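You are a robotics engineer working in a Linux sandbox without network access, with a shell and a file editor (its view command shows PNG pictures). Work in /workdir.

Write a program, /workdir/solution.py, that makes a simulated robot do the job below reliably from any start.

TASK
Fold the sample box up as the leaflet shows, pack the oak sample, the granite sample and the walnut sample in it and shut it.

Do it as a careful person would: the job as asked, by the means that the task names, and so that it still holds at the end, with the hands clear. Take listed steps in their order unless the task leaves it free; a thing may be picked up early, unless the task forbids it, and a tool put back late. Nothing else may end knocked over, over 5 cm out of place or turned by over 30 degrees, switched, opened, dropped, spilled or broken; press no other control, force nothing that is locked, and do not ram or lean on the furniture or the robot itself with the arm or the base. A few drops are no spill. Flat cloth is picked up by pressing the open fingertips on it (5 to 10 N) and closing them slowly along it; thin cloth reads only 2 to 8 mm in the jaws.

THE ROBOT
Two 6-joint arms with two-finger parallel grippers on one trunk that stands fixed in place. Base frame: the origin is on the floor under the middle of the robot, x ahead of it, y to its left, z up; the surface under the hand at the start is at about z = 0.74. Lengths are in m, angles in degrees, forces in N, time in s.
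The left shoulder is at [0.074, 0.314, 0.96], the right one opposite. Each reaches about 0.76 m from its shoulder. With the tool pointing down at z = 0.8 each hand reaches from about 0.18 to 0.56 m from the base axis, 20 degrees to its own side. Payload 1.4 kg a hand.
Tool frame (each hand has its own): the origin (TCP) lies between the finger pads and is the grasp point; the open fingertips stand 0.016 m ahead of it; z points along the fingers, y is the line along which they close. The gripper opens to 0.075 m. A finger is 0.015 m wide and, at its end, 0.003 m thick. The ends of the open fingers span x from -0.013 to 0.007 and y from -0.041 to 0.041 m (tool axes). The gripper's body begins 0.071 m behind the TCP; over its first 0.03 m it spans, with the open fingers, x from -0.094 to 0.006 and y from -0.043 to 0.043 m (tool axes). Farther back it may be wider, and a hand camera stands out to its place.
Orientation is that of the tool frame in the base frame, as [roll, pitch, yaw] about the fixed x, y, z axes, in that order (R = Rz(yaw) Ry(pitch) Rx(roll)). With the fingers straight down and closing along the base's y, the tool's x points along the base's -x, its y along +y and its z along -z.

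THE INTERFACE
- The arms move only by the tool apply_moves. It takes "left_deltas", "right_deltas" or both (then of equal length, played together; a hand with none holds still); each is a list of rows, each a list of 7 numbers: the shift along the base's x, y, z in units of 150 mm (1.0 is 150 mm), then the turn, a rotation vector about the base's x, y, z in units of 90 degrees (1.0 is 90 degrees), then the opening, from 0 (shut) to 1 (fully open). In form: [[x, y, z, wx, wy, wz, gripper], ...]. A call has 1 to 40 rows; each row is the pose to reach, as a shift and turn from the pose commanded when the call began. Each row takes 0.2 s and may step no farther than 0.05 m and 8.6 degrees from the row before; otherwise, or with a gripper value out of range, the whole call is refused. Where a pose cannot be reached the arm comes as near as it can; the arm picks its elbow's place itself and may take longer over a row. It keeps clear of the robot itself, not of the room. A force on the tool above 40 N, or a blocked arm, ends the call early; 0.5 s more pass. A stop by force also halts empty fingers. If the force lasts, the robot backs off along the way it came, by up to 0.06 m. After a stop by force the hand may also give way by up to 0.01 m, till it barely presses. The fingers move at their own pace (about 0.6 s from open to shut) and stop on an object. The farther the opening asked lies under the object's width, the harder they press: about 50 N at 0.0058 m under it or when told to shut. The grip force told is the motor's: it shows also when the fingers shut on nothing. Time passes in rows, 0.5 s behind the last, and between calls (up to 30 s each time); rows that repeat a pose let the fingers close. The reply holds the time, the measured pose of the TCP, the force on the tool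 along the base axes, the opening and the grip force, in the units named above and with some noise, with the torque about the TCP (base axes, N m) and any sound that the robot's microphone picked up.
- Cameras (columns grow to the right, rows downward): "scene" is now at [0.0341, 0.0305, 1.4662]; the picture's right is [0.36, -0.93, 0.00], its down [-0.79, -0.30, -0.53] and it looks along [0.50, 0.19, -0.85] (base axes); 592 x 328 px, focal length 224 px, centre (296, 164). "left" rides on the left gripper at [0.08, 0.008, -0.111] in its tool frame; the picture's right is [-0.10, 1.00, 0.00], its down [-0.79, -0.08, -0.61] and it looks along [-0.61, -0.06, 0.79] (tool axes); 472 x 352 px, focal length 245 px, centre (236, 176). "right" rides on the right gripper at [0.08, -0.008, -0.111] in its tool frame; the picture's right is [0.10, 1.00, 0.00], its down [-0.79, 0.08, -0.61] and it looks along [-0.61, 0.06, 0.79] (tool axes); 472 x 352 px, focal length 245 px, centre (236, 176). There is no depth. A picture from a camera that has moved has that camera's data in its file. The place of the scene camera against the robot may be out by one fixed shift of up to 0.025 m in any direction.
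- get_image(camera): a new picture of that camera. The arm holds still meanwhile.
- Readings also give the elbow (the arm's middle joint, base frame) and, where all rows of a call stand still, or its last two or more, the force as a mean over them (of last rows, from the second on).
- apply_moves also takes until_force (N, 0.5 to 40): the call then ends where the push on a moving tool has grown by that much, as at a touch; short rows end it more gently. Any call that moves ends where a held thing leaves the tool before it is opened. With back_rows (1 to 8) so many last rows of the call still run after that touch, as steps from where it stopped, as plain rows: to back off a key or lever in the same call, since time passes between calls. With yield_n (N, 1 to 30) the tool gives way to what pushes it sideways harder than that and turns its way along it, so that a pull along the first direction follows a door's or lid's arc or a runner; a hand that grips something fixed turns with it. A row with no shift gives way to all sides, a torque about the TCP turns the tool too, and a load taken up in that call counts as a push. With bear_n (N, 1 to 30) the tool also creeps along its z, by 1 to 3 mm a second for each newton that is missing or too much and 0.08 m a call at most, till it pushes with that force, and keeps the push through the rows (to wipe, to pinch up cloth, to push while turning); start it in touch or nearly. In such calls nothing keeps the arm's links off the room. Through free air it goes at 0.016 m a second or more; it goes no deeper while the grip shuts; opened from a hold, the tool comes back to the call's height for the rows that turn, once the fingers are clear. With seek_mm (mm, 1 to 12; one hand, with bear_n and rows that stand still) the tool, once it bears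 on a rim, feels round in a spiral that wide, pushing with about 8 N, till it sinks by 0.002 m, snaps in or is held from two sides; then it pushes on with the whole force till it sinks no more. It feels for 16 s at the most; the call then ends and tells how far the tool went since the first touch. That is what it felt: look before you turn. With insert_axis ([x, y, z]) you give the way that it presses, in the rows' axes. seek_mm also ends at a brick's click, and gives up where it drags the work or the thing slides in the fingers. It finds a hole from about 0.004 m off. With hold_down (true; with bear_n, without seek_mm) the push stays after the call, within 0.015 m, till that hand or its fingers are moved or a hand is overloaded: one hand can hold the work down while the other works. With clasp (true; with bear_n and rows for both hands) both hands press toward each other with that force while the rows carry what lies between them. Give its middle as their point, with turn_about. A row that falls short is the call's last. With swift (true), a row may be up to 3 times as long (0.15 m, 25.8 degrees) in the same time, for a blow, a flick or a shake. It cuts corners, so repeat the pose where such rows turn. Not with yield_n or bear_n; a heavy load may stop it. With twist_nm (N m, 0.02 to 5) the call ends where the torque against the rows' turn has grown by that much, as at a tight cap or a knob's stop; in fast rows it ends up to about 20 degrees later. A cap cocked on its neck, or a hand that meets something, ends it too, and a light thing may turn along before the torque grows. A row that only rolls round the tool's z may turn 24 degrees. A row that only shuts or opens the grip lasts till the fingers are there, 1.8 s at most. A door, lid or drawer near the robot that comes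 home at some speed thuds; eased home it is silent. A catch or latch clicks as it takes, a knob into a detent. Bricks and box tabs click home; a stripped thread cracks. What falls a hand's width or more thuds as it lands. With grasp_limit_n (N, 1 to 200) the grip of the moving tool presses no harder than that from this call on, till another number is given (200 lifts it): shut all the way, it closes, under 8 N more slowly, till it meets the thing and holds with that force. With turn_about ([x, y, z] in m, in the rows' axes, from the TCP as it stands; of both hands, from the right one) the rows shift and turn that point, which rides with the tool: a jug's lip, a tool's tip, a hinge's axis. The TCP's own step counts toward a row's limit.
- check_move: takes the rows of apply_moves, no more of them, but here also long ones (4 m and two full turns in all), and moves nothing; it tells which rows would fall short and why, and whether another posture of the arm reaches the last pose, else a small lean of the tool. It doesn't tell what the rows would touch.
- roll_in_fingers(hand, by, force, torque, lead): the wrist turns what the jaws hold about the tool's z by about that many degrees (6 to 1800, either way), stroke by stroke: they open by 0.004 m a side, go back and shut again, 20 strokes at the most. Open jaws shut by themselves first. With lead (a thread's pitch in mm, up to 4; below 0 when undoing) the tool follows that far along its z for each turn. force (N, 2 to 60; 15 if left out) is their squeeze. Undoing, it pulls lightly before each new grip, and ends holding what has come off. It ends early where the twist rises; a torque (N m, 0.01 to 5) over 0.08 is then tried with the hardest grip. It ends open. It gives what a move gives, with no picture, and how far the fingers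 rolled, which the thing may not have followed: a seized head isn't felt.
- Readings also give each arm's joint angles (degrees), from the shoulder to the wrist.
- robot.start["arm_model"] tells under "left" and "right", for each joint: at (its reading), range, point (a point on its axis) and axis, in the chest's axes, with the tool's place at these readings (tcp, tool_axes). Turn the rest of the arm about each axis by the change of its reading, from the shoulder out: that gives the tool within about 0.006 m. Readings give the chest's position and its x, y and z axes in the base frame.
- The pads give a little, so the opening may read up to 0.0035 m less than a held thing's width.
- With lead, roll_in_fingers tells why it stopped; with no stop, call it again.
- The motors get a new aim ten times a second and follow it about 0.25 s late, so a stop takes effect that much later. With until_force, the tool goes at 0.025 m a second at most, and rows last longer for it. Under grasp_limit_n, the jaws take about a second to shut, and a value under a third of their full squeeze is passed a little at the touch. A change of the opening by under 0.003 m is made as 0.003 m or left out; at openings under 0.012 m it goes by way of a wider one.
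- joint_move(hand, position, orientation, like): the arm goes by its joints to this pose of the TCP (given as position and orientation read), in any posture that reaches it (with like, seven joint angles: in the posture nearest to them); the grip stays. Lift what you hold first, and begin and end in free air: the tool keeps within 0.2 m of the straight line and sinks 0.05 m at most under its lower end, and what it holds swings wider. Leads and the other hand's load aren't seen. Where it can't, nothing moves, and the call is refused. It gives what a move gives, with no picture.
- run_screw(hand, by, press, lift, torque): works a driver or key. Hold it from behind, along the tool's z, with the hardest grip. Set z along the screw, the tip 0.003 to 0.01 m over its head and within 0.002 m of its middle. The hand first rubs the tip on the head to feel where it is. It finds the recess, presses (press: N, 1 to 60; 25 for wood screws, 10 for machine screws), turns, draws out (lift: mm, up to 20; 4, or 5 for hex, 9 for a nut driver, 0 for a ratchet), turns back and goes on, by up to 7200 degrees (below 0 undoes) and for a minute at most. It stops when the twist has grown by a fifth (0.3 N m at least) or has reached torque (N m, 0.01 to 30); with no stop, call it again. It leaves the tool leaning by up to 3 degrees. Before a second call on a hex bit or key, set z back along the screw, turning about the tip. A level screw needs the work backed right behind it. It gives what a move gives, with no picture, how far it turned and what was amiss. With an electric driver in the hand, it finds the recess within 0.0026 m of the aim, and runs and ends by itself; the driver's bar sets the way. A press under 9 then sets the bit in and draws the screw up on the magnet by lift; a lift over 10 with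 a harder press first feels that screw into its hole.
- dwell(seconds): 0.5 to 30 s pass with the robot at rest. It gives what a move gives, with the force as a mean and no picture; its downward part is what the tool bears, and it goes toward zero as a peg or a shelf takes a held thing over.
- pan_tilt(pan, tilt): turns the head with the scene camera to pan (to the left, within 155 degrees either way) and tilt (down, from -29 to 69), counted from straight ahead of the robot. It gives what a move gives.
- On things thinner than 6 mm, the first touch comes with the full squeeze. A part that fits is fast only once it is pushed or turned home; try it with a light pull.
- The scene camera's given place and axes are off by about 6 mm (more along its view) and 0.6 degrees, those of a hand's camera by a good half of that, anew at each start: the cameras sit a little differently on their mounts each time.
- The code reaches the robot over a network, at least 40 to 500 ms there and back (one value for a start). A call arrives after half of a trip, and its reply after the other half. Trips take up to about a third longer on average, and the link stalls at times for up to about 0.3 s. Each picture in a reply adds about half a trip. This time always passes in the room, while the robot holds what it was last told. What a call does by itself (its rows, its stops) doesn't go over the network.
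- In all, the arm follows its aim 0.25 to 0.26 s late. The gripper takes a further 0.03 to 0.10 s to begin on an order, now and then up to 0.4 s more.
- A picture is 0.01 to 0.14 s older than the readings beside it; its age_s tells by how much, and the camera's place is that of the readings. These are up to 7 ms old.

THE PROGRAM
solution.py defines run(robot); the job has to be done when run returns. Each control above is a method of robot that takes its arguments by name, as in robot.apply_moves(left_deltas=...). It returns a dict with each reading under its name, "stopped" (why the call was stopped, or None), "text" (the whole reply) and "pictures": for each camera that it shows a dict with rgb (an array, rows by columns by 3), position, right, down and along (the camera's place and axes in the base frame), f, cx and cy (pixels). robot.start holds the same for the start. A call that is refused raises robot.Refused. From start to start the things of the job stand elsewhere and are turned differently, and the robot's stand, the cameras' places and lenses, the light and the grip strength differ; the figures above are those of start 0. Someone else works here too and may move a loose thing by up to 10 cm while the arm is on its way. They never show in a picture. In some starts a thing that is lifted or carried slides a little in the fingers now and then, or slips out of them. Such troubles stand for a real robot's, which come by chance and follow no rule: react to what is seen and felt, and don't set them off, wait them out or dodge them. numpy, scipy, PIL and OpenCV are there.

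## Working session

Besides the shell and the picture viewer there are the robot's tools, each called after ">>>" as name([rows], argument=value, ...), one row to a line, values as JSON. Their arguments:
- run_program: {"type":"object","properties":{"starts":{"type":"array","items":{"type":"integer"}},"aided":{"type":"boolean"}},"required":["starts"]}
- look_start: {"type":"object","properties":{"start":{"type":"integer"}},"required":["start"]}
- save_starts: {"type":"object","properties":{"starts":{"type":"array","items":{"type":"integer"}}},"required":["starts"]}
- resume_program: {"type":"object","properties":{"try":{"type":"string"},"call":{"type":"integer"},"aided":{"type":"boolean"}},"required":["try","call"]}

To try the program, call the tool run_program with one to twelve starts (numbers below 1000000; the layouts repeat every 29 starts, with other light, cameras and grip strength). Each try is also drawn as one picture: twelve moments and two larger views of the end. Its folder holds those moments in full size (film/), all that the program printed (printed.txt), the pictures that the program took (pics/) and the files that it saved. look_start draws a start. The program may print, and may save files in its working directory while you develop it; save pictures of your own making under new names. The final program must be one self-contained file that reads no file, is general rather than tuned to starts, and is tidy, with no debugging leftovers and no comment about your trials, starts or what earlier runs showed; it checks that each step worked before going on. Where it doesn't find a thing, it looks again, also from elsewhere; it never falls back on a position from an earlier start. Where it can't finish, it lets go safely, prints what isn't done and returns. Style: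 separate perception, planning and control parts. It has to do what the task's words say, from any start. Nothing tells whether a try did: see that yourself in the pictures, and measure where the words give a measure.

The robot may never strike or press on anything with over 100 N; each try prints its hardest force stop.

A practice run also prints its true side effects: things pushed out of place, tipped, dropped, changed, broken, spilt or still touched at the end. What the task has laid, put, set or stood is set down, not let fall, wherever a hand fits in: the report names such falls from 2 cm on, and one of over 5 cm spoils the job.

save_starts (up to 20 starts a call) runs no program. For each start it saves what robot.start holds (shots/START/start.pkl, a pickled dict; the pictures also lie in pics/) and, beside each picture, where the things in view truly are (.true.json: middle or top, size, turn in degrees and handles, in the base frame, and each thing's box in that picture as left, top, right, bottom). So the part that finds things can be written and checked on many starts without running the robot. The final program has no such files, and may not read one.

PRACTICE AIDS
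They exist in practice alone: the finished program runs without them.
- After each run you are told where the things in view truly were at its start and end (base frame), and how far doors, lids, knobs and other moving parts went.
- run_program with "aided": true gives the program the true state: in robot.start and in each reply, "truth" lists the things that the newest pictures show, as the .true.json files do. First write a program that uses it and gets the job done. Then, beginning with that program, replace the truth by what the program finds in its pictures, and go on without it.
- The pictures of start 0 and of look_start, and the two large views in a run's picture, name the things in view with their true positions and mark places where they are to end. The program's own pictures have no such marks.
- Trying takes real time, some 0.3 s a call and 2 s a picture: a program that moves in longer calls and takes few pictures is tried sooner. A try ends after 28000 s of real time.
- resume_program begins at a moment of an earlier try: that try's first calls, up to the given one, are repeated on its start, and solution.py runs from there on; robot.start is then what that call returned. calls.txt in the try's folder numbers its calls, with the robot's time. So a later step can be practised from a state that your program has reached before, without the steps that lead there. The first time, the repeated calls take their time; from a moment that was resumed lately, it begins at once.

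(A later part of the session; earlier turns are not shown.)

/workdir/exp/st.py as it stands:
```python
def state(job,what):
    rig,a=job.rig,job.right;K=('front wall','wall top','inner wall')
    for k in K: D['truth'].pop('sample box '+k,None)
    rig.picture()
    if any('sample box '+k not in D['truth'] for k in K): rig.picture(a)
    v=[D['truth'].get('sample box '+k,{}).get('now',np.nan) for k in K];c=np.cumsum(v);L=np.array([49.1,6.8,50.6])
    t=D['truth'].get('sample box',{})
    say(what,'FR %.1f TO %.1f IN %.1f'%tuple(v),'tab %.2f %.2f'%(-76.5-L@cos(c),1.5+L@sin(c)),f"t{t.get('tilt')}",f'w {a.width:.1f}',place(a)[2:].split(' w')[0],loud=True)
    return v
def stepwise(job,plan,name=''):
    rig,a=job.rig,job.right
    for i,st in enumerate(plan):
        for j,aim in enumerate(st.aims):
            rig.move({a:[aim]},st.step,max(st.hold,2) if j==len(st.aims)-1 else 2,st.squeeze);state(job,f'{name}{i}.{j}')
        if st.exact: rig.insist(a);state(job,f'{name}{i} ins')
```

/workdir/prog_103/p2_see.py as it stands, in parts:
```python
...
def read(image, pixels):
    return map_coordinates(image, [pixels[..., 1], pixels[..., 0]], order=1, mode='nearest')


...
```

```bash
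cd /workdir; ls shots | tr '\n' ' '; ls shots/5 shots/5/pics; cat shots/5/pics/*scene*.true.json | head -c 2500; echo; sed -n 1,60p /tmp/m.py; grep -n "Bench" -B2 -A50 prog/p2_see.py | sed -n 1,130p
```

```text
0 1 10 11 12 13 14 15 16 17 18 19 2 20 21 22 23 24 25 26 27 28 3 4 5 6 7 8 9 shots/5:
pics
start.pkl

shots/5/pics:
000_left.json
000_left.png
000_left.true.json
000_right.json
000_right.png
000_right.true.json
000_scene.json
000_scene.png
000_scene.true.json
{"time_s": 0.0, "things": [{"name": "sample box", "centre": [0.338, -0.361, 0.741], "size": [0.203, 0.153, 0.003], "yaw": -80.0, "tilt": 0, "foot_top_z": [0.74, 0.743], "box": [327, 93, 411, 160]}, {"name": "oak sample", "centre": [0.529, 0.084, 0.758], "size": [0.05, 0.075, 0.019], "yaw": 179.0, "tilt": 0, "foot_top_z": [0.749, 0.768], "box": [193, 106, 223, 130]}, {"name": "sample box inside", "top": [0.34, -0.361, 0.743], "size": [0.176, 0.116], "yaw": -80.0}, {"name": "granite sample", "centre": [0.528, -0.022, 0.758], "size": [0.05, 0.075, 0.019], "yaw": 179.0, "tilt": 0, "foot_top_z": [0.749, 0.768], "box": [228, 96, 257, 119]}, {"name": "walnut sample", "centre": [0.527, -0.128, 0.758], "size": [0.05, 0.075, 0.019], "yaw": 179.0, "tilt": 0, "foot_top_z": [0.749, 0.768], "box": [261, 86, 289, 108]}, {"name": "sample box right side", "centre": [0.36, -0.486, 0.741], "moves": "turns", "axis": [-0.99, -0.17, 0.0], "pivot": [0.356, -0.461, 0.741], "now": 0.0, "shut_open": [90.0, 0.0], "box": [381, 87, 423, 127]}, {"name": "sample box front wall", "centre": [0.239, -0.379, 0.741], "moves": "turns", "axis": [-0.17, 0.99, 0.0], "pivot": [0.263, -0.374, 0.741], "now": -0.0, "shut_open": [90.0, 0.0], "box": [356, 128, 423, 175]}, {"name": "sample box back wall", "centre": [0.438, -0.344, 0.741], "moves": "turns",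 "axis": [0.17, -0.99, 0.0], "pivot": [0.414, -0.348, 0.741], "now": -0.0, "shut_open": [90.0, 0.0], "box": [318, 82, 380, 121]}, {"name": "sample box wall top", "centre": [0.211, -0.383, 0.741], "moves": "turns", "axis": [-0.17, 0.99, 0.0], "pivot": [0.215, -0.383, 0.741], "now": -0.0, "shut_open": [90.0, 0.0], "box": [368, 141, 423, 175]}, {"name": "sample box right back ear", "centre": [0.459, -0.468, 0.741], "handles": [[0.479, -0.461, 0.741]], "moves": "turns", "axis": [0.17, -0.99, 0.0], "pivot": [0.432, -0.474, 0.741], "now": 0.0, "shut_open": [90.0, 0.0], "box": [371, 77, 392, 93]}, {"name": "sample box right front ear", "centre": [0.259, -0.503, 0.741], "handles": [[0.236, -0.503, 0.741]], "moves": "turns", "axis": [-0.17, 0.99, 0.0], "pivot": [0.288, -0.499, 0.741], "now": -0.0, "shut_open": [90.0, 0.0], "box": [412, 121, 434, 142]}, {"name": "sample box inner wall", "centre": [0.184, -0.388, 0.741], "handles": [[0.168, -0.391, 0.741]], "moves": "turns", "axis": [-0.17, 0.99, 0.0], "pivot": [0.208, -0.384, 0.741], "now": -0.0, "shut_open": [90.0, 0.0], "box": [369, 143, 430, 176]}, {"name": "sample box left side", "centre": [0.317, -0.237, 0
src=open('/workdir/v/mock.py').read().split("if __name__")[0].replace("Fit(box,0,0,200+box.angles['lid'],.9)","Fit(box,[],0,200,.9)")
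exec(src)
QUIET[0]=1
def run_steps(run,step,last,truth):
    S=pickle.load(open(f'/workdir/runs/{run}/states.pkl','rb'));n=min(n for n,(b,d) in S.items() if d['step']==step) if step>1 else truth
    job=load(run,n);job.guesses=[];job.way_back=[];N=mock(job,[on_table(.6,y,90,TABLE+.009) for y in (.28,.18,.08)]);G=globals()
    G['best_fit']=lambda p,fits:fits[0]
    return job,N
job,N=run_steps('100_start123',1,2,122);job.tug(under_shirt(job.box,job.bench));print('tug',N);job.withdraw()
job,N=run_steps('100_start116',1,2,91);job.tug(under_shirt(job.box,job.bench));print('tug',N)
job,N=run_steps('100_start147',4,6,0);job.rig.sounds='click';job.roll_front_wall();job.lock_front_wall();print('front',N,job.guesses)
job.box=bent(job.box,{'front':15,'top':47,'inner':58});job.roll_front_wall();print('low front',N);job.guesses=[]
job.left.adrift=True;job.left.regain_track=lambda:None;job.hold_lid();job.work(seat_plans)
try: job.fold_ears('back ear')
except Trouble as e: print(e)
job,N=run_steps('100_start147',10,14,0)
for name,step in job.steps()[10:13]: step();print(name)
s=job.box.pose@shift(-35,57,3);job.packed.pop();print(job.fetch('wood',s,True))
75-# --- the bench ---
76-
77:Bench = namedtuple('Bench', 'front right shirt shirt_front shirt_back')
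78-
79-
80-def find_bench(picture):
81-    """Where the table's front and right edges lie, and the right, front and back of the shirt."""
82-    step = 0.004
83-    xs, ys = span(0.45, 0.4, step), span(-0.15, 0.65, step)
84-    orange = picture.overhead(picture.orange, xs, ys, up(on_table(0, 0), 15)) > 0.5
85-    count, labels, stats, _ = cv2.connectedComponentsWithStats(orange.astype('u1'))
86-    if count < 2 or stats[1:, 4].max() * step ** 2 < 0.02:
87-        return None
88-    rows, columns = np.nonzero(labels == 1 + stats[1:, 4].argmax())
89-    shirt = ys[int(np.percentile(columns, 1))]
90-    near, far = np.percentile(rows, [1, 99]).astype(int)
91-    light, warm, free = (picture.overhead(image, xs, ys)
92-                         for image in (picture.light, picture.warm, picture.free))
93-    bare = (free > 0.99) & (warm < 0.2)
94-
95-    def first_edge(axis, start, rows):
96-        """The first line of the grid below start along which bare table meets the dark."""
97-        def beside(image, by):
98-            return np.roll(image, -by, axis)[rows]
99-
100-        known = beside(bare, 2) & (beside(free, -2) > 0.99)
101-        dark = (known & (beside(light, 2) - beside(light, -2) > 0.15)).sum(1 - axis)
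102-        lines = np.nonzero((dark * step > 0.12) & (dark > 0.4 * known.sum(1 - axis)))[0]
103-        lines = lines[(lines < start) & (lines > 3)]
104-        return int(np.median(lines[lines > lines.max() - 5])) if len(lines) else None
105-
106-    front = first_edge(0, near + 3, slice(None))
107-    right = first_edge(1, np.searchsorted(ys, shirt - 0.3), slice(near, None))
108-    if front is None or right is None:
109-        return None
110:    return Bench(xs[front], ys[right], shirt, xs[near], xs[far])
111-
112-
113-def under_shirt(box, bench):
114-    """The point of the blank's rim that lies deepest under the shirt's edge, or None."""
115-    placed = frames(box)[RIM_PANEL]
116-    points = np.einsum('nij,nj->ni', placed[:, :3, :3], RIM_POINT) + placed[:, :3, 3]
117-    x, y, z = points.T
118-    under = (x > bench.shirt_front) & (x < bench.shirt_back) & (y > bench.shirt)
119-    under &= z < TABLE + 0.01
120-    return points[under][y[under].argmax()] if under.any() else None
121-
122-
123-# --- the box ---
124-
125-def make_rim():
126-    """Points along the panels' edges: place, direction, panel and whether on its own crease."""
127-    def on_crease(ends, panel):
128-        return np.abs(np.cross(ends - panel.about, panel.axis)).max() < 0.2
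129-
130-    rows = []
131-    for i, (name, panel) in enumerate(PANELS.items()):
132-        points = OUTLINES[i] * 1000
133-        for ends in np.stack([points, np.roll(points, -1, 0)], 1):
134-            if not any(on_crease(ends, p) for p in PANELS.values() if p.parent == name):
135-                way = ends[1] - ends[0]
136-                count = int(np.linalg.norm(way) // 5)
137-                rows += [[*(ends[0] + way * (k + 0.5) / count) / 1000, *unit(way), i,
138-                          on_crease(ends, panel)] for k in range(count)]
139-    rows = np.array(rows)
140-    return rows[:, :3] * [1, 1, 0], rows[:, 3:6], rows[:, 6].astype(int), rows[:, 7] > 0
141-
142-
143-RIM_POINT, RIM_WAY, RIM_PANEL, RIM_CREASE = make_rim()
144-ALL_PANELS = np.ones(len(NAMES), bool)
145-Edges = namedtuple('Edges', 'pixel normal point panel bare')
146-Fit = namedtuple('Fit', 'box cameras doubt found share')
147-
148-
149-def depths(placed, rays):
150-    """How far along each ray each panel lies; infinite where the ray misses it."""
151-    out = np.full((len(placed), len(rays)), np.inf)
152-    for i, T in enumerate(placed):
153-        origin, ways = -T[:3, 3] @ T[:3, :3], rays @ T[:3, :3]
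154-        t = (CARD / 2000 - origin[2]) / np.where(np.abs(ways[:, 2]) < 1e-9, 1e-9, ways[:, 2])
155-        hit = (origin + t[:, None] * ways)[:, None] - OUTLINES[i]
156-        side = np.roll(OUTLINES[i], -1, 0) - OUTLINES[i]
157-        inside = (hit[..., 0] * side[:, 1] >= hit[..., 1] * side[:, 0]).all(1) & (t > 0)
158-        out[i, inside] = t[inside]
159-    return out
160-
```

```bash
cd /workdir; cat dbg.py; cat exp/x14.py; cat v/ed.py; cat v/st.py
```

```text
# ===== practice layer (not part of the final program) =====
import pickle, sys, types, time, traceback
np.set_printoptions(precision=1, suppress=True, linewidth=200)
TRUE={'front':'front wall','top':'wall top','inner':'inner wall','back':'back wall','lid':'lid','tuck':'lid flap',**{(k,s):f"{'left' if s>0 else 'right'} {n}" for s in (1,-1) for k,n in (('side','side'),('front ear','front ear'),('back ear','back ear'),('wing','lid wing'))}}
SHORT={k:(k[:2].upper() if isinstance(k,str) else ''.join(w[0] for w in k[0].split()).upper()+'+-'[k[1]<0]) for k in NAMES}
D=dict(n=0,truth={},step=0,gauge=np.zeros(2),shown={});FILM=[];STATES={};JOB=[None];LOG=open('log.txt','w');T0=time.time()
COST={}
class Late(Exception): pass
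LIMIT=[3000,700];RETRY=False
def say(*a,loud=False):
    print(f"[{D['n']}]",*a,file=LOG,flush=True)
    if loud: print(f"[{D['n']}]",*a)
def wrapped(owner,name):
    def deco(f):
        old=owner[name] if isinstance(owner,dict) else getattr(owner,name)
        g=lambda *a,**k:f(old,*a,**k)
        if isinstance(owner,dict): owner[name]=g
        else: setattr(owner,name,g)
    return deco
class Saver(pickle.Pickler):
    def persistent_id(s,o):
        if o is JOB[0].rig.robot: return 'robot'
        if isinstance(o,type) and globals().get(o.__name__) is o and o.__module__ in (__name__,'collections'): return o.__name__
def checkpoint():
    import io
    b=io.BytesIO();Saver(b).dump(JOB[0]);STATES[D['n']]=(b.getvalue(),copy.deepcopy(D))
def flush():
    pickle.dump(STATES,open('states.pkl','wb'));pickle.dump(FILM,open('film.pkl','wb'))
@wrapped(Rig,'call')
def _(old,s,control,**k):
    D['n']+=1
    if time.time()-T0>LIMIT[0] or time.time()-D.get('t',time.time())>LIMIT[1]: raise Late()
    t1=time.time()
    try: r=old(s,control,**k)
    except Halted as e: say('REFUSED',e,loud=True);raise
    c=COST.setdefault(control,[0,0]);c[0]+=1;c[1]=round(c[1]+time.time()-t1,1)
    if control=='check_move' and 'short' in r['text']: D['chk']=D.get('chk',0)+1;D['chk']%10==1 and say('check:',re.sub(r'row [0-9, ]+ \(','(',r['text'])[:130])
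    ex=[l for l in r['text'].split('\n') if l and not l.startswith(('left_','right_','chest','head pan','clock','stops so far','left joints','right joints'))]
    if ex and control=='apply_moves': say('says:',' | '.join(ex)[:260],loud=bool(r['stopped']) or 'heard' in r['text'] or 'reach' in r['text'])
    if r.get('truth') and control=='get_image': D['truth'].update({t['name']:t for t in r['truth']})
    if control=='get_image': FILM.append(dict(n=D['n'],cam=k['camera'],raw={a:b for a,b in r['pictures'][k['camera']].items() if a!='rgb'},truth=r.get('truth')))
    return r
@wrapped(Rig,'picture')
def _(old,s,arm=None):
    p=old(s,arm);b=JOB[0].box
    FILM[-1].update(T=p.T.copy(),grey=p.grey,hands=[(a.T,a.width/1000,a.joints) for a in s.arms],box=(b.pose,dict(b.angles)),q=getattr(p,'q',None),mount=getattr(p,'mount',None),gauge=D['gauge'],step=D['step'])
    return p
def place(arm):
    B=JOB[0].box.pose
    if B is None: return ''
    return f"{arm.name[0]} tip {np.round(apply(inverse(B)@arm.T,[0,0,.016])*1000).astype(int)} err {np.round(B[:3,:3].T@(arm.T-arm.last.aim.T)[:3,3]*1000).astype(int)} {np.degrees(B[:3,:3].T@unspin(arm.T[:3,:3]@arm.last.aim.T[:3,:3].T)).round().astype(int)} F {np.round(B[:3,:3].T@arm.load[:3]).astype(int)} w{arm.width:.0f}/{arm.last.aim.width:.0f}"
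def truths():
    out=''
    for k,n in TRUE.items():
        t=D['truth'].get('sample box '+n)
        if t and abs(t['now']-D['shown'].get(k,0))>1.4: D['shown'][k]=t['now'];out+=f" {SHORT[k]}={t['now']:.0f}"
    return out
PEEK=[]
@wrapped(Rig,'perform')
def _(old,s,arm,plan):
    for st in plan:
        old(s,arm,[st])
        if st.aims:
            if D['step'] in PEEK: s.picture()
            say('   ',place(arm),truths() if D['step'] in PEEK else '')
def versus(box):
    t=D['truth'].get('sample box');out=f"at {box.pose[0,3]:.3f} {box.pose[1,3]:.3f} {heading(box.pose[:,0]):.0f}"
    if t:
        c=apply(frame(box,'floor'),[0,0,.0015])
        out+=f" off {(c[:2]-t['centre'][:2]-D['gauge'])*1000} {wrap(2*(heading(box.pose[:,0])-t['yaw']-90))/2:.1f} t{t['tilt']}"
    for k,n in TRUE.items():
        e=box.angles.get(k,0)+(box.angles.get('floor',0) if k=='back' else 0);t=D['truth'].get('sample box '+n)
        if t and (abs(t['now']-e)>4 or abs(t['now']-D['shown'].get(k,0))>2): D['shown'][k]=t['now'];out+=f" {SHORT[k]} {e:.0f}/{t['now']:.0f}"
        elif not t and abs(e-D['shown'].get(k,0))>2: D['shown'][k]=e;out+=f" {SHORT[k]} {e:.0f}"
    return out
@wrapped(globals(),'track_box')
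def _(old,pictures,box,unsure={},reach=120):
    t=time.time();f=old(pictures,box,unsure,reach);FILM[-1].setdefault('tracks',[]).append(dict(count=len(pictures),box=tuple(box),unsure=unsure,reach=reach,got=tuple(f.box)))
    say(f'  track {f.found} {f.share:.2f} {time.time()-t:.1f}s');return f
@wrapped(globals(),'refit_box')
def _(old,pictures,box,slack,*a,**k):
    f=old(pictures,box,slack,*a,**k)
    if slack==2: say(f'  hover {f.found} {f.share:.2f} {offset(inverse(box.pose)@f.box.pose)[[0,1,5]]}')
    return f
@wrapped(globals(),'calibrate_arm')
def _(old,*a):
    r=old(*a);say('calibration',len(a[1]),r and r[0],loud=r is None);return r
@wrapped(Job,'look')
def _(old,s,*a,**k):
    old(s,*a,**k);say('look',versus(s.box));checkpoint()
@wrapped(Rig,'back_off')
def _(old,s,arm):
    D['halts']=D.get('halts',0)+1;old(s,arm)
    if D['halts']>=HALTS: D['halts']=0;raise Late()
HALTS=3
@wrapped(Rig,'insist')
def _(old,s,arm):
    say('    before',place(arm));old(s,arm)
@wrapped(Job,'search')
def _(old,s,*a,**k):
    r=old(s,*a,**k);say('search',versus(s.box),loud=D['step']>0);return r
@wrapped(Pinch,'__init__')
def _(old,s,*a):
    old(s,*a);say(f'pinch {s.name} {s.start:.0f}->{s.top:.0f} anchor {s.anchor:.0f}')
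@wrapped(Job,'get_ready')
def _(old,s):
    old(s);t=D['truth'].get('sample box')
    if t: D['gauge']=s.box.pose[:2,3]-t['centre'][:2]
    say('bench',np.round(np.array(s.bench)*1000),'gauge',D['gauge']*1000,'head',s.rig.head_error[0]*1000)
@wrapped(globals(),'match_sample')
def _(old,pictures,kind,near,reach,*a,**k):
    t0=time.time();S=old(pictures,kind,near,reach,*a,**k);o=f'  sample {kind} r{reach} {S.score:.2f} at {S.pose[:3,3]*1000-[0,0,740]} {time.time()-t0:.1f}s'
    ts=[t for n,t in D['truth'].items() if n.endswith(' sample')]
    if ts:
        t=min(ts,key=lambda t:np.linalg.norm(t['centre'][:2]-S.pose[:2,3]))
        o+=f" {t['name'][:3]} off {(S.pose[:3,3]-[*(t['centre'][:2]+D['gauge']),t['foot_top_z'][0]])*1000} {wrap(2*(heading(S.pose[:,0])-t['yaw']-90))/2:.0f}"
    FILM[-1].setdefault('samples',[]).append((len(pictures),kind,near,reach,S.pose));say(o);return S
@wrapped(Rig,'perform_together')
def _(old,s,plans):
    for i in range(len(next(iter(plans.values())))):
        old(s,{a:p[i:i+1] for a,p in plans.items()})
        if D['step'] in PEEK: s.picture()
        say('   ',*[place(a) for a in plans],truths() if D['step'] in PEEK else '')
def noted(step):
    def f():
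        try: return step()
        except Trouble as e:
            say('TROUBLE',e,[f'{x.name}:{x.lineno}' for x in traceback.extract_tb(e.__traceback__) if x.name not in ('_','<lambda>','f')][:6],loud=True);raise
    return f
Bench.__new__.__defaults__=(0.3,0.5);STOP=99;EXTRA=None
def run(robot):
    if robot.start['clock']>0:
        import io
        _,n,states=min(pickle.load(open('/workdir/resume.pkl','rb')),key=lambda e:abs(e[0]-robot.start['clock']));STATES.update({k:v for k,v in states.items() if k<=n});blob,d=states[n];D.update(d);D['t']=time.time()
        class Loader(pickle.Unpickler):
            def persistent_load(s,i): return robot if i=='robot' else globals()[i]
        job=JOB[0]=Loader(io.BytesIO(blob)).load()
        if not hasattr(job,'packed'): job.packed=[]
    else: job=JOB[0]=Job(Rig(robot))
    steps=job.steps();marks=[]
    try:
        while D['step']<min(len(steps),STOP):
            D['t']=time.time();checkpoint();say('STEP',D['step'],steps[D['step']][0],f'{time.time()-T0:.0f}s');marks.append(f"{D['step']}@{D['n']}")
            f=noted(steps[D['step']][1]);job.attempt(f) if RETRY else f();D['step']+=1
        checkpoint()
        D['t']=time.time()
        if EXTRA: EXTRA(job)
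        job.withdraw();say('DONE',loud=True)
    except Trouble as e: say('GAVE UP in',D['step'],e,loud=True)
    except Late: say('LATE in',D['step'],loud=True)
    finally: flush();say(COST);print(' '.join(marks),f'{time.time()-T0:.0f}s')
MOST_GIVE=100
def tug_plans(box, bench, point):
    angle=min(box.angles['side',-1],55)
    wall,(u,v,_)=-101.5-24*cos(angle),1000*apply(inverse(box.pose),point)
    in_line=np.clip(u+(wall-v)*box.pose[1,0]/box.pose[1,1],-50,50)
    for lean,along,pitch in itertools.product((42,35,25),(in_line,30),(0,-15,15,-30)):
        grip=box.pose@shift(along,wall,24*sin(angle))@attitude(0,lean,pitch)
        yield [*take_strokes(grip,40),Stroke([tips(shift(0,-40)@grip)])]
def pin_plans(chain,bench,point):
    x=np.clip(point[0],bench.shirt_front+0.04,bench.shirt_back-0.04)
    for lean,yaw in itertools.product((30,22,15),(-90,-60,-30,0)):
        T=on_table(x,point[1]+0.03)@shift(z=8)@turn(X,lean)@attitude(yaw)
        yield [Stroke([tips(up(T,70)),tips(up(T,32))]),Stroke([tips(T),tips(T,0,-28*Z+5*Y)],15),Stroke([tips(T,0,-28*Z+18*Y)])]
def give(a): return round(apart(a.last.command,a.told)[0])
def _f(s):
    g,point=take_blank(s);L,R=s.left,s.right
    *pin,brace=s.rig.choose(L,pin_plans(L.chain,s.bench,point));s.rig.travel(L,pin[0].aims[0],s.headroom());s.holding=True
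    say('axes',g.T[:3,2]*10,pin[0].aims[0].T[:3,2]*10,loud=True)
    s.rig.perform(L,pin);p=pin[-1].aims[-1];way=unit((apply(g.T,[0,0,.016])-point)*[1,1,0]);G=g.T@shift(z=TIP);P=p.T@shift(z=TIP)
    for F,d in ((14,30),(20,40),(26,48),(31,52)):
        try: s.rig.move({R:[tips(pose(d/1000*way)@G,0,F*way)],L:[tips(P,0,-(F-6)*way-(26 if F<25 else 28)*Z)]},8,2)
        except Halted as e: say('halt',e);break
        say(F,*[f"{np.round((a.T-a.last.aim.T)[:3,3]*1000)} {np.round(a.load[:3])} g{give(a)}" for a in (R,L)],f'{time.time()-T0:.0f}s',loud=True)
        if abs(R.load[:3]@way)<7: break
    s.rig.picture()
    s.rig.move({R:[Aim(R.T,0)],L:[p]});s.let_go();s.rig.picture()
    raise Late()
Job.free_from_shirt=_f
def sub(f,a,b,n=1):
    s=open(f).read();assert s.count(a)>=1,(f,a);open(f,'w').write(s.replace(a,b) if n==0 else s.replace(a,b,n))
def between(f,a,b,new):
    s=open(f).read();i=s.index(a);k=s.index(b,i);open(f,'w').write(s[:i]+new+s[k:])
g,se,sa,pl,c,j=['/workdir/prog/'+n for n in ('p1_geo.py','p2_see.py','p3_samples.py','p4_plan.py','p5_ctl.py','p6_job.py')]
"""load a checkpointed job offline"""
import pickle,glob,io,sys
for f in sorted(glob.glob('/workdir/prog/p*.py')): exec(open(f).read())
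np.set_printoptions(precision=1,suppress=True,linewidth=170)
def states(r): return pickle.load(open(glob.glob(f'/workdir/runs/{r}*/states.pkl')[0],'rb'))
def load(r,n):
    class Loader(pickle.Unpickler):
        def persistent_load(s,i): return None if i=='robot' else globals()[i]
    return Loader(io.BytesIO(states(r)[n][0])).load()
Bench.__new__.__defaults__=(0.3,0.5)

def film(r):
    d=glob.glob(f'/workdir/runs/{r}*/film.pkl')[0][:-8];F=pickle.load(open(d+'film.pkl','rb'))
    fs=sorted(glob.glob(d+'pics/*.png'),key=lambda f:int(f.split('/')[-1].split('_')[0]))
    class Lazy(dict):
        def __missing__(s,k): return cv2.imread(s['file'])[...,::-1].copy()
    for f,name in zip(F,fs[-len(F):]): f['raw']=Lazy(f['raw'],file=name)
    return F
```

```bash
cd /workdir; python3 - <<'P'
import glob,os,cv2,json,numpy as np
ims=[]
for r in ('103_start203','103_start210'):
    fs=sorted(glob.glob(f'runs/{r}/pics/*.png'),key=lambda f:int(os.path.basename(f).split('_')[0]))
    print(r,[os.path.basename(f)[:-4] for f in fs[:48]])
    print(open(f'runs/{r}/printed.txt').read())
    print(';'.join(l.strip().replace('apply_moves','M').replace('get_image','I').replace('check_move','c').replace(' s ',' ') for l in open(f'runs/{r}/calls.txt').readlines()[44:150]))
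P
```

```text
103_start203 ['000_scene', '000_left', '000_right', '005_scene', '007_right', '010_right', '012_right', '015_right', '018_right', '020_right', '023_right', '025_right', '029_scene', '032_right', '040_right', '045_right', '048_right', '056_right', '061_right', '064_right', '072_right', '076_right', '079_right', '087_right', '091_right', '094_right', '102_right', '105_right', '108_right', '133_scene', '136_right', '139_right', '143_right', '164_scene', '167_right', '170_right', '173_right', '183_right', '186_right', '189_right', '196_right', '199_right', '202_right', '209_right', '212_right', '216_right', '222_right', '226_right']
Trying again, because the box does not look as it should.

45 98.8 c;46 103.9 M;47 104.2 I;48 105.0 c;49 108.0 M;50 108.3 I;51 112.3 M;52 114.6 M;53 121.2 M;54 121.6 c;55 126.0 M;56 126.4 I;57 127.0 c;58 132.1 M;59 132.4 I;60 133.2 c;61 136.3 M;62 136.6 I;63 140.6 M;64 147.6 M;65 154.2 M;66 154.6 c;67 159.1 M;68 159.4 I;69 160.1 c;70 164.6 M;71 164.9 I;72 165.7 c;73 168.6 M;74 168.9 I;75 172.9 M;76 175.1 M;77 183.6 M;78 184.0 c;79 187.7 M;80 188.0 I;81 188.7 c;82 192.1 M;83 192.4 I;84 193.5 c;85 196.4 M;86 196.7 I;87 198.7 M;88 200.9 M;89 202.9 M;90 203.3 c;91 207.5 M;92 209.1 M;93 211.5 M;94 214.6 M;95 216.6 M;96 218.2 M;97 219.8 M;98 221.2 M;99 223.4 M;100 225.6 M;101 228.1 M;102 229.7 M;103 231.5 M;104 235.9 M;105 238.6 M;106 239.9 pan_tilt;107 240.2 I;108 241.1 c;109 246.1 M;110 246.4 I;111 246.9 c;112 250.9 M;113 251.2 I;114 251.9 c;115 254.7 M;116 255.0 I;117 257.0 M;118 259.4 M;119 261.5 M;120 261.9 c;121 266.4 M;122 268.0 M;123 270.4 M;124 273.4 M;125 275.4 M;126 276.9 M;127 279.1 M;128 281.3 M;129 284.1 M;130 285.7 M;131 287.6 M;132 292.0 M;133 294.8 M;134 296.1 pan_tilt;135 296.4 I;136 297.3 c;137 302.3 M;138 302.6 I;139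 303.1 c;140 307.1 M;141 307.4 I;142 308.1 c;143 311.0 M;144 311.3 I;145 313.3 M;146 315.7 M;147 321.5 M;148 324.1 M;149 325.8 M;150 326.1 c
103_start210 ['000_scene', '000_left', '000_right', '005_scene', '007_right', '010_right', '012_right', '015_right', '017_right', '020_right', '022_right', '025_right', '027_right', '030_right', '034_scene', '037_right', '045_right', '049_right', '052_right', '061_right', '065_right', '068_right', '077_right', '081_right', '084_right', '092_right', '096_right', '099_right', '107_right', '110_right', '113_right', '138_scene', '141_right', '144_right', '148_right', '171_scene', '174_right', '177_right', '180_right', '203_scene', '206_right', '209_right', '213_right', '217_right', '220_right', '227_right', '230_right', '233_right']
Trying again, because the right hand cannot get there.
Trying again, because the left hand cannot get there.
Stopped because the left hand cannot get there. Not done: folding up the far side, folding up the near side, folding in the front ears, rolling over the front wall, locking the front wall, folding in the back ears, folding up the back wall, folding the wings and the tuck flap, setting the box out for packing, packing the oak sample, packing the granite sample, packing the walnut sample, shutting the lid.

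45 98.1 M;46 98.4 c;47 102.2 M;48 102.4 I;49 102.8 c;50 106.6 M;51 106.8 I;52 107.6 c;53 110.6 M;54 110.8 I;55 114.8 M;56 121.7 M;57 128.3 M;58 128.6 c;59 132.3 M;60 132.6 I;61 133.0 c;62 136.8 M;63 137.0 I;64 137.8 c;65 140.8 M;66 141.1 I;67 145.0 M;68 152.2 M;69 158.7 M;70 159.0 c;71 162.8 M;72 163.0 I;73 163.4 c;74 167.2 M;75 167.4 I;76 168.2 c;77 171.2 M;78 171.4 I;79 175.4 M;80 177.9 M;81 186.3 M;82 186.6 c;83 190.6 M;84 190.8 I;85 191.2 c;86 195.0 M;87 195.2 I;88 196.3 c;89 199.1 M;90 199.3 I;91 201.2 M;92 203.6 M;93 205.6 M;94 206.2 c;95 210.4 M;96 211.9 M;97 214.4 M;98 217.4 M;99 219.3 M;100 220.7 M;101 222.3 M;102 223.6 M;103 225.6 M;104 227.7 M;105 230.3 M;106 231.8 M;107 233.6 M;108 238.0 M;109 240.3 M;110 241.6 pan_tilt;111 241.8 I;112 242.6 c;113 247.0 M;114 247.2 I;115 247.6 c;116 251.6 M;117 251.8 I;118 252.5 c;119 255.2 M;120 255.5 I;121 257.4 M;122 259.7 M;123 261.7 M;124 262.1 c;125 266.3 M;126 267.8 M;127 270.2 M;128 273.2 M;129 275.1 M;130 276.7 M;131 278.2 M;132 279.8 M;133 281.6 M;134 283.7 M;135 285.9 M;136 287.4 M;137 289.2 M;138 293.4 M;139 295.8 M;140 297.0 pan_tilt;141 297.2 I;142 298.0 c;143 302.2 M;144 302.5 I;145 302.9 c;146 306.9 M;147 307.1 I;148 307.8 c;149 310.5 M;150 310.8 I
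```

View /workdir/runs/103_start210/film.png

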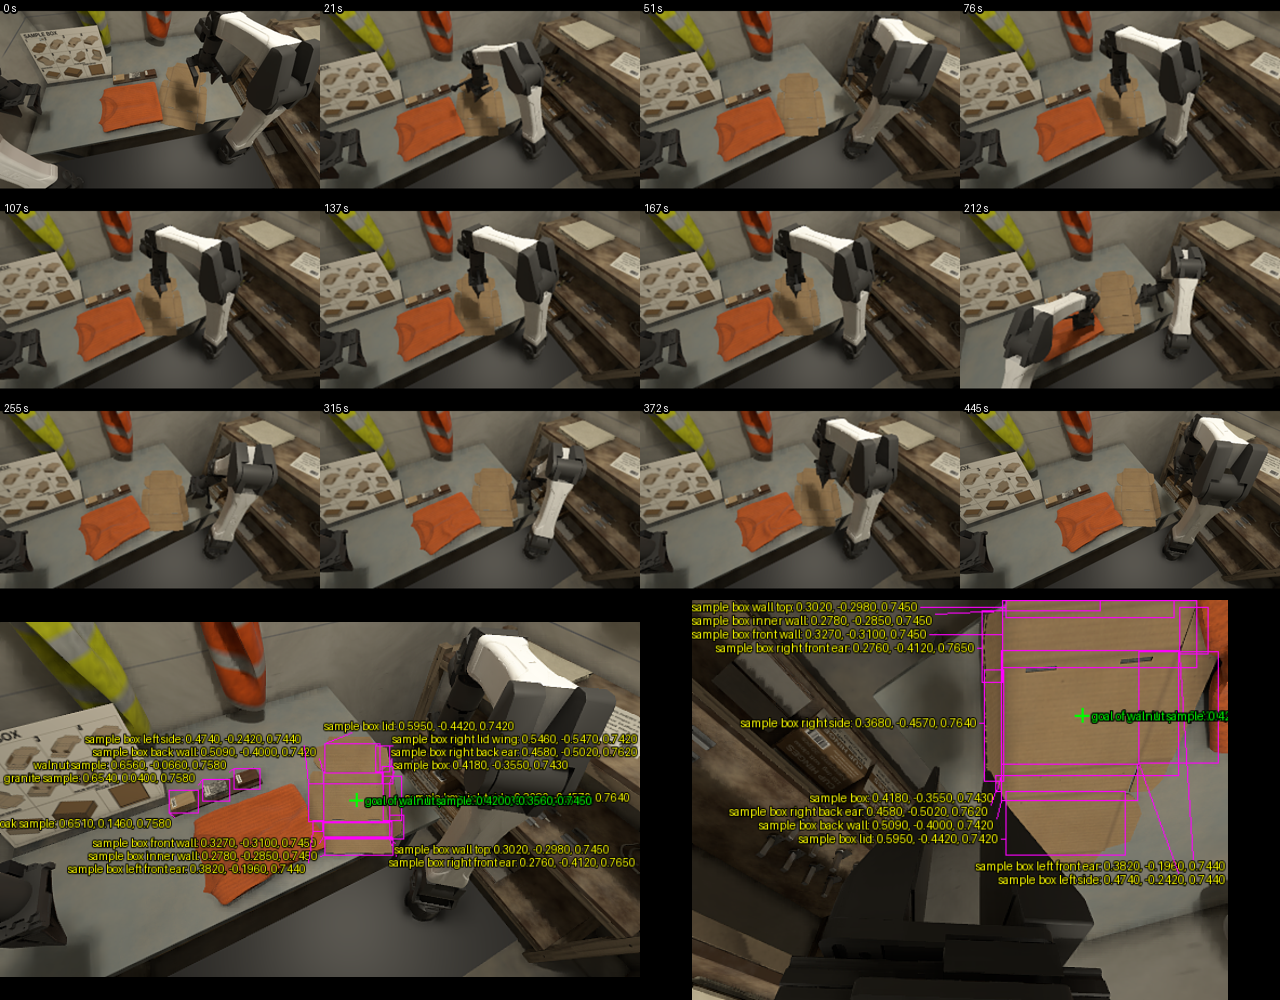

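```bash
cd /workdir; cat > v/pics.py <<'P'
import glob,os,cv2,sys,numpy as np
ims=[]
for a in sys.argv[2:]:
    r,ns=a.split(':')
    for n in ns.split(','):
        f=glob.glob(f'runs/{r}*/pics/{int(n):03d}_*.png')[0]
        i=cv2.imread(f); i=(255*(i/255.)**0.75).astype('u1')
        i=i[::-1,::-1].copy() if 'scene' not in f else cv2.resize(i[60:280,110:405],(472,352),interpolation=cv2.INTER_CUBIC)
        cv2.putText(i,r[-3:]+' '+os.path.basename(f)[:-4],(3,18),0,0.6,(0,255,255),2); ims.append(i)
c=int(sys.argv[1])
while len(ims)%c: ims.append(ims[0]*0)
cv2.imwrite('v/a.png',np.vstack([np.hstack(ims[k:k+c]) for k in range(0,len(ims),c)]))
P
python3 v/pics.py 4 103_start210:34,107,138,141,171,174,203,206 103_start203:29,102,133,136,164,167,186,199
```

```text
(no output)
```

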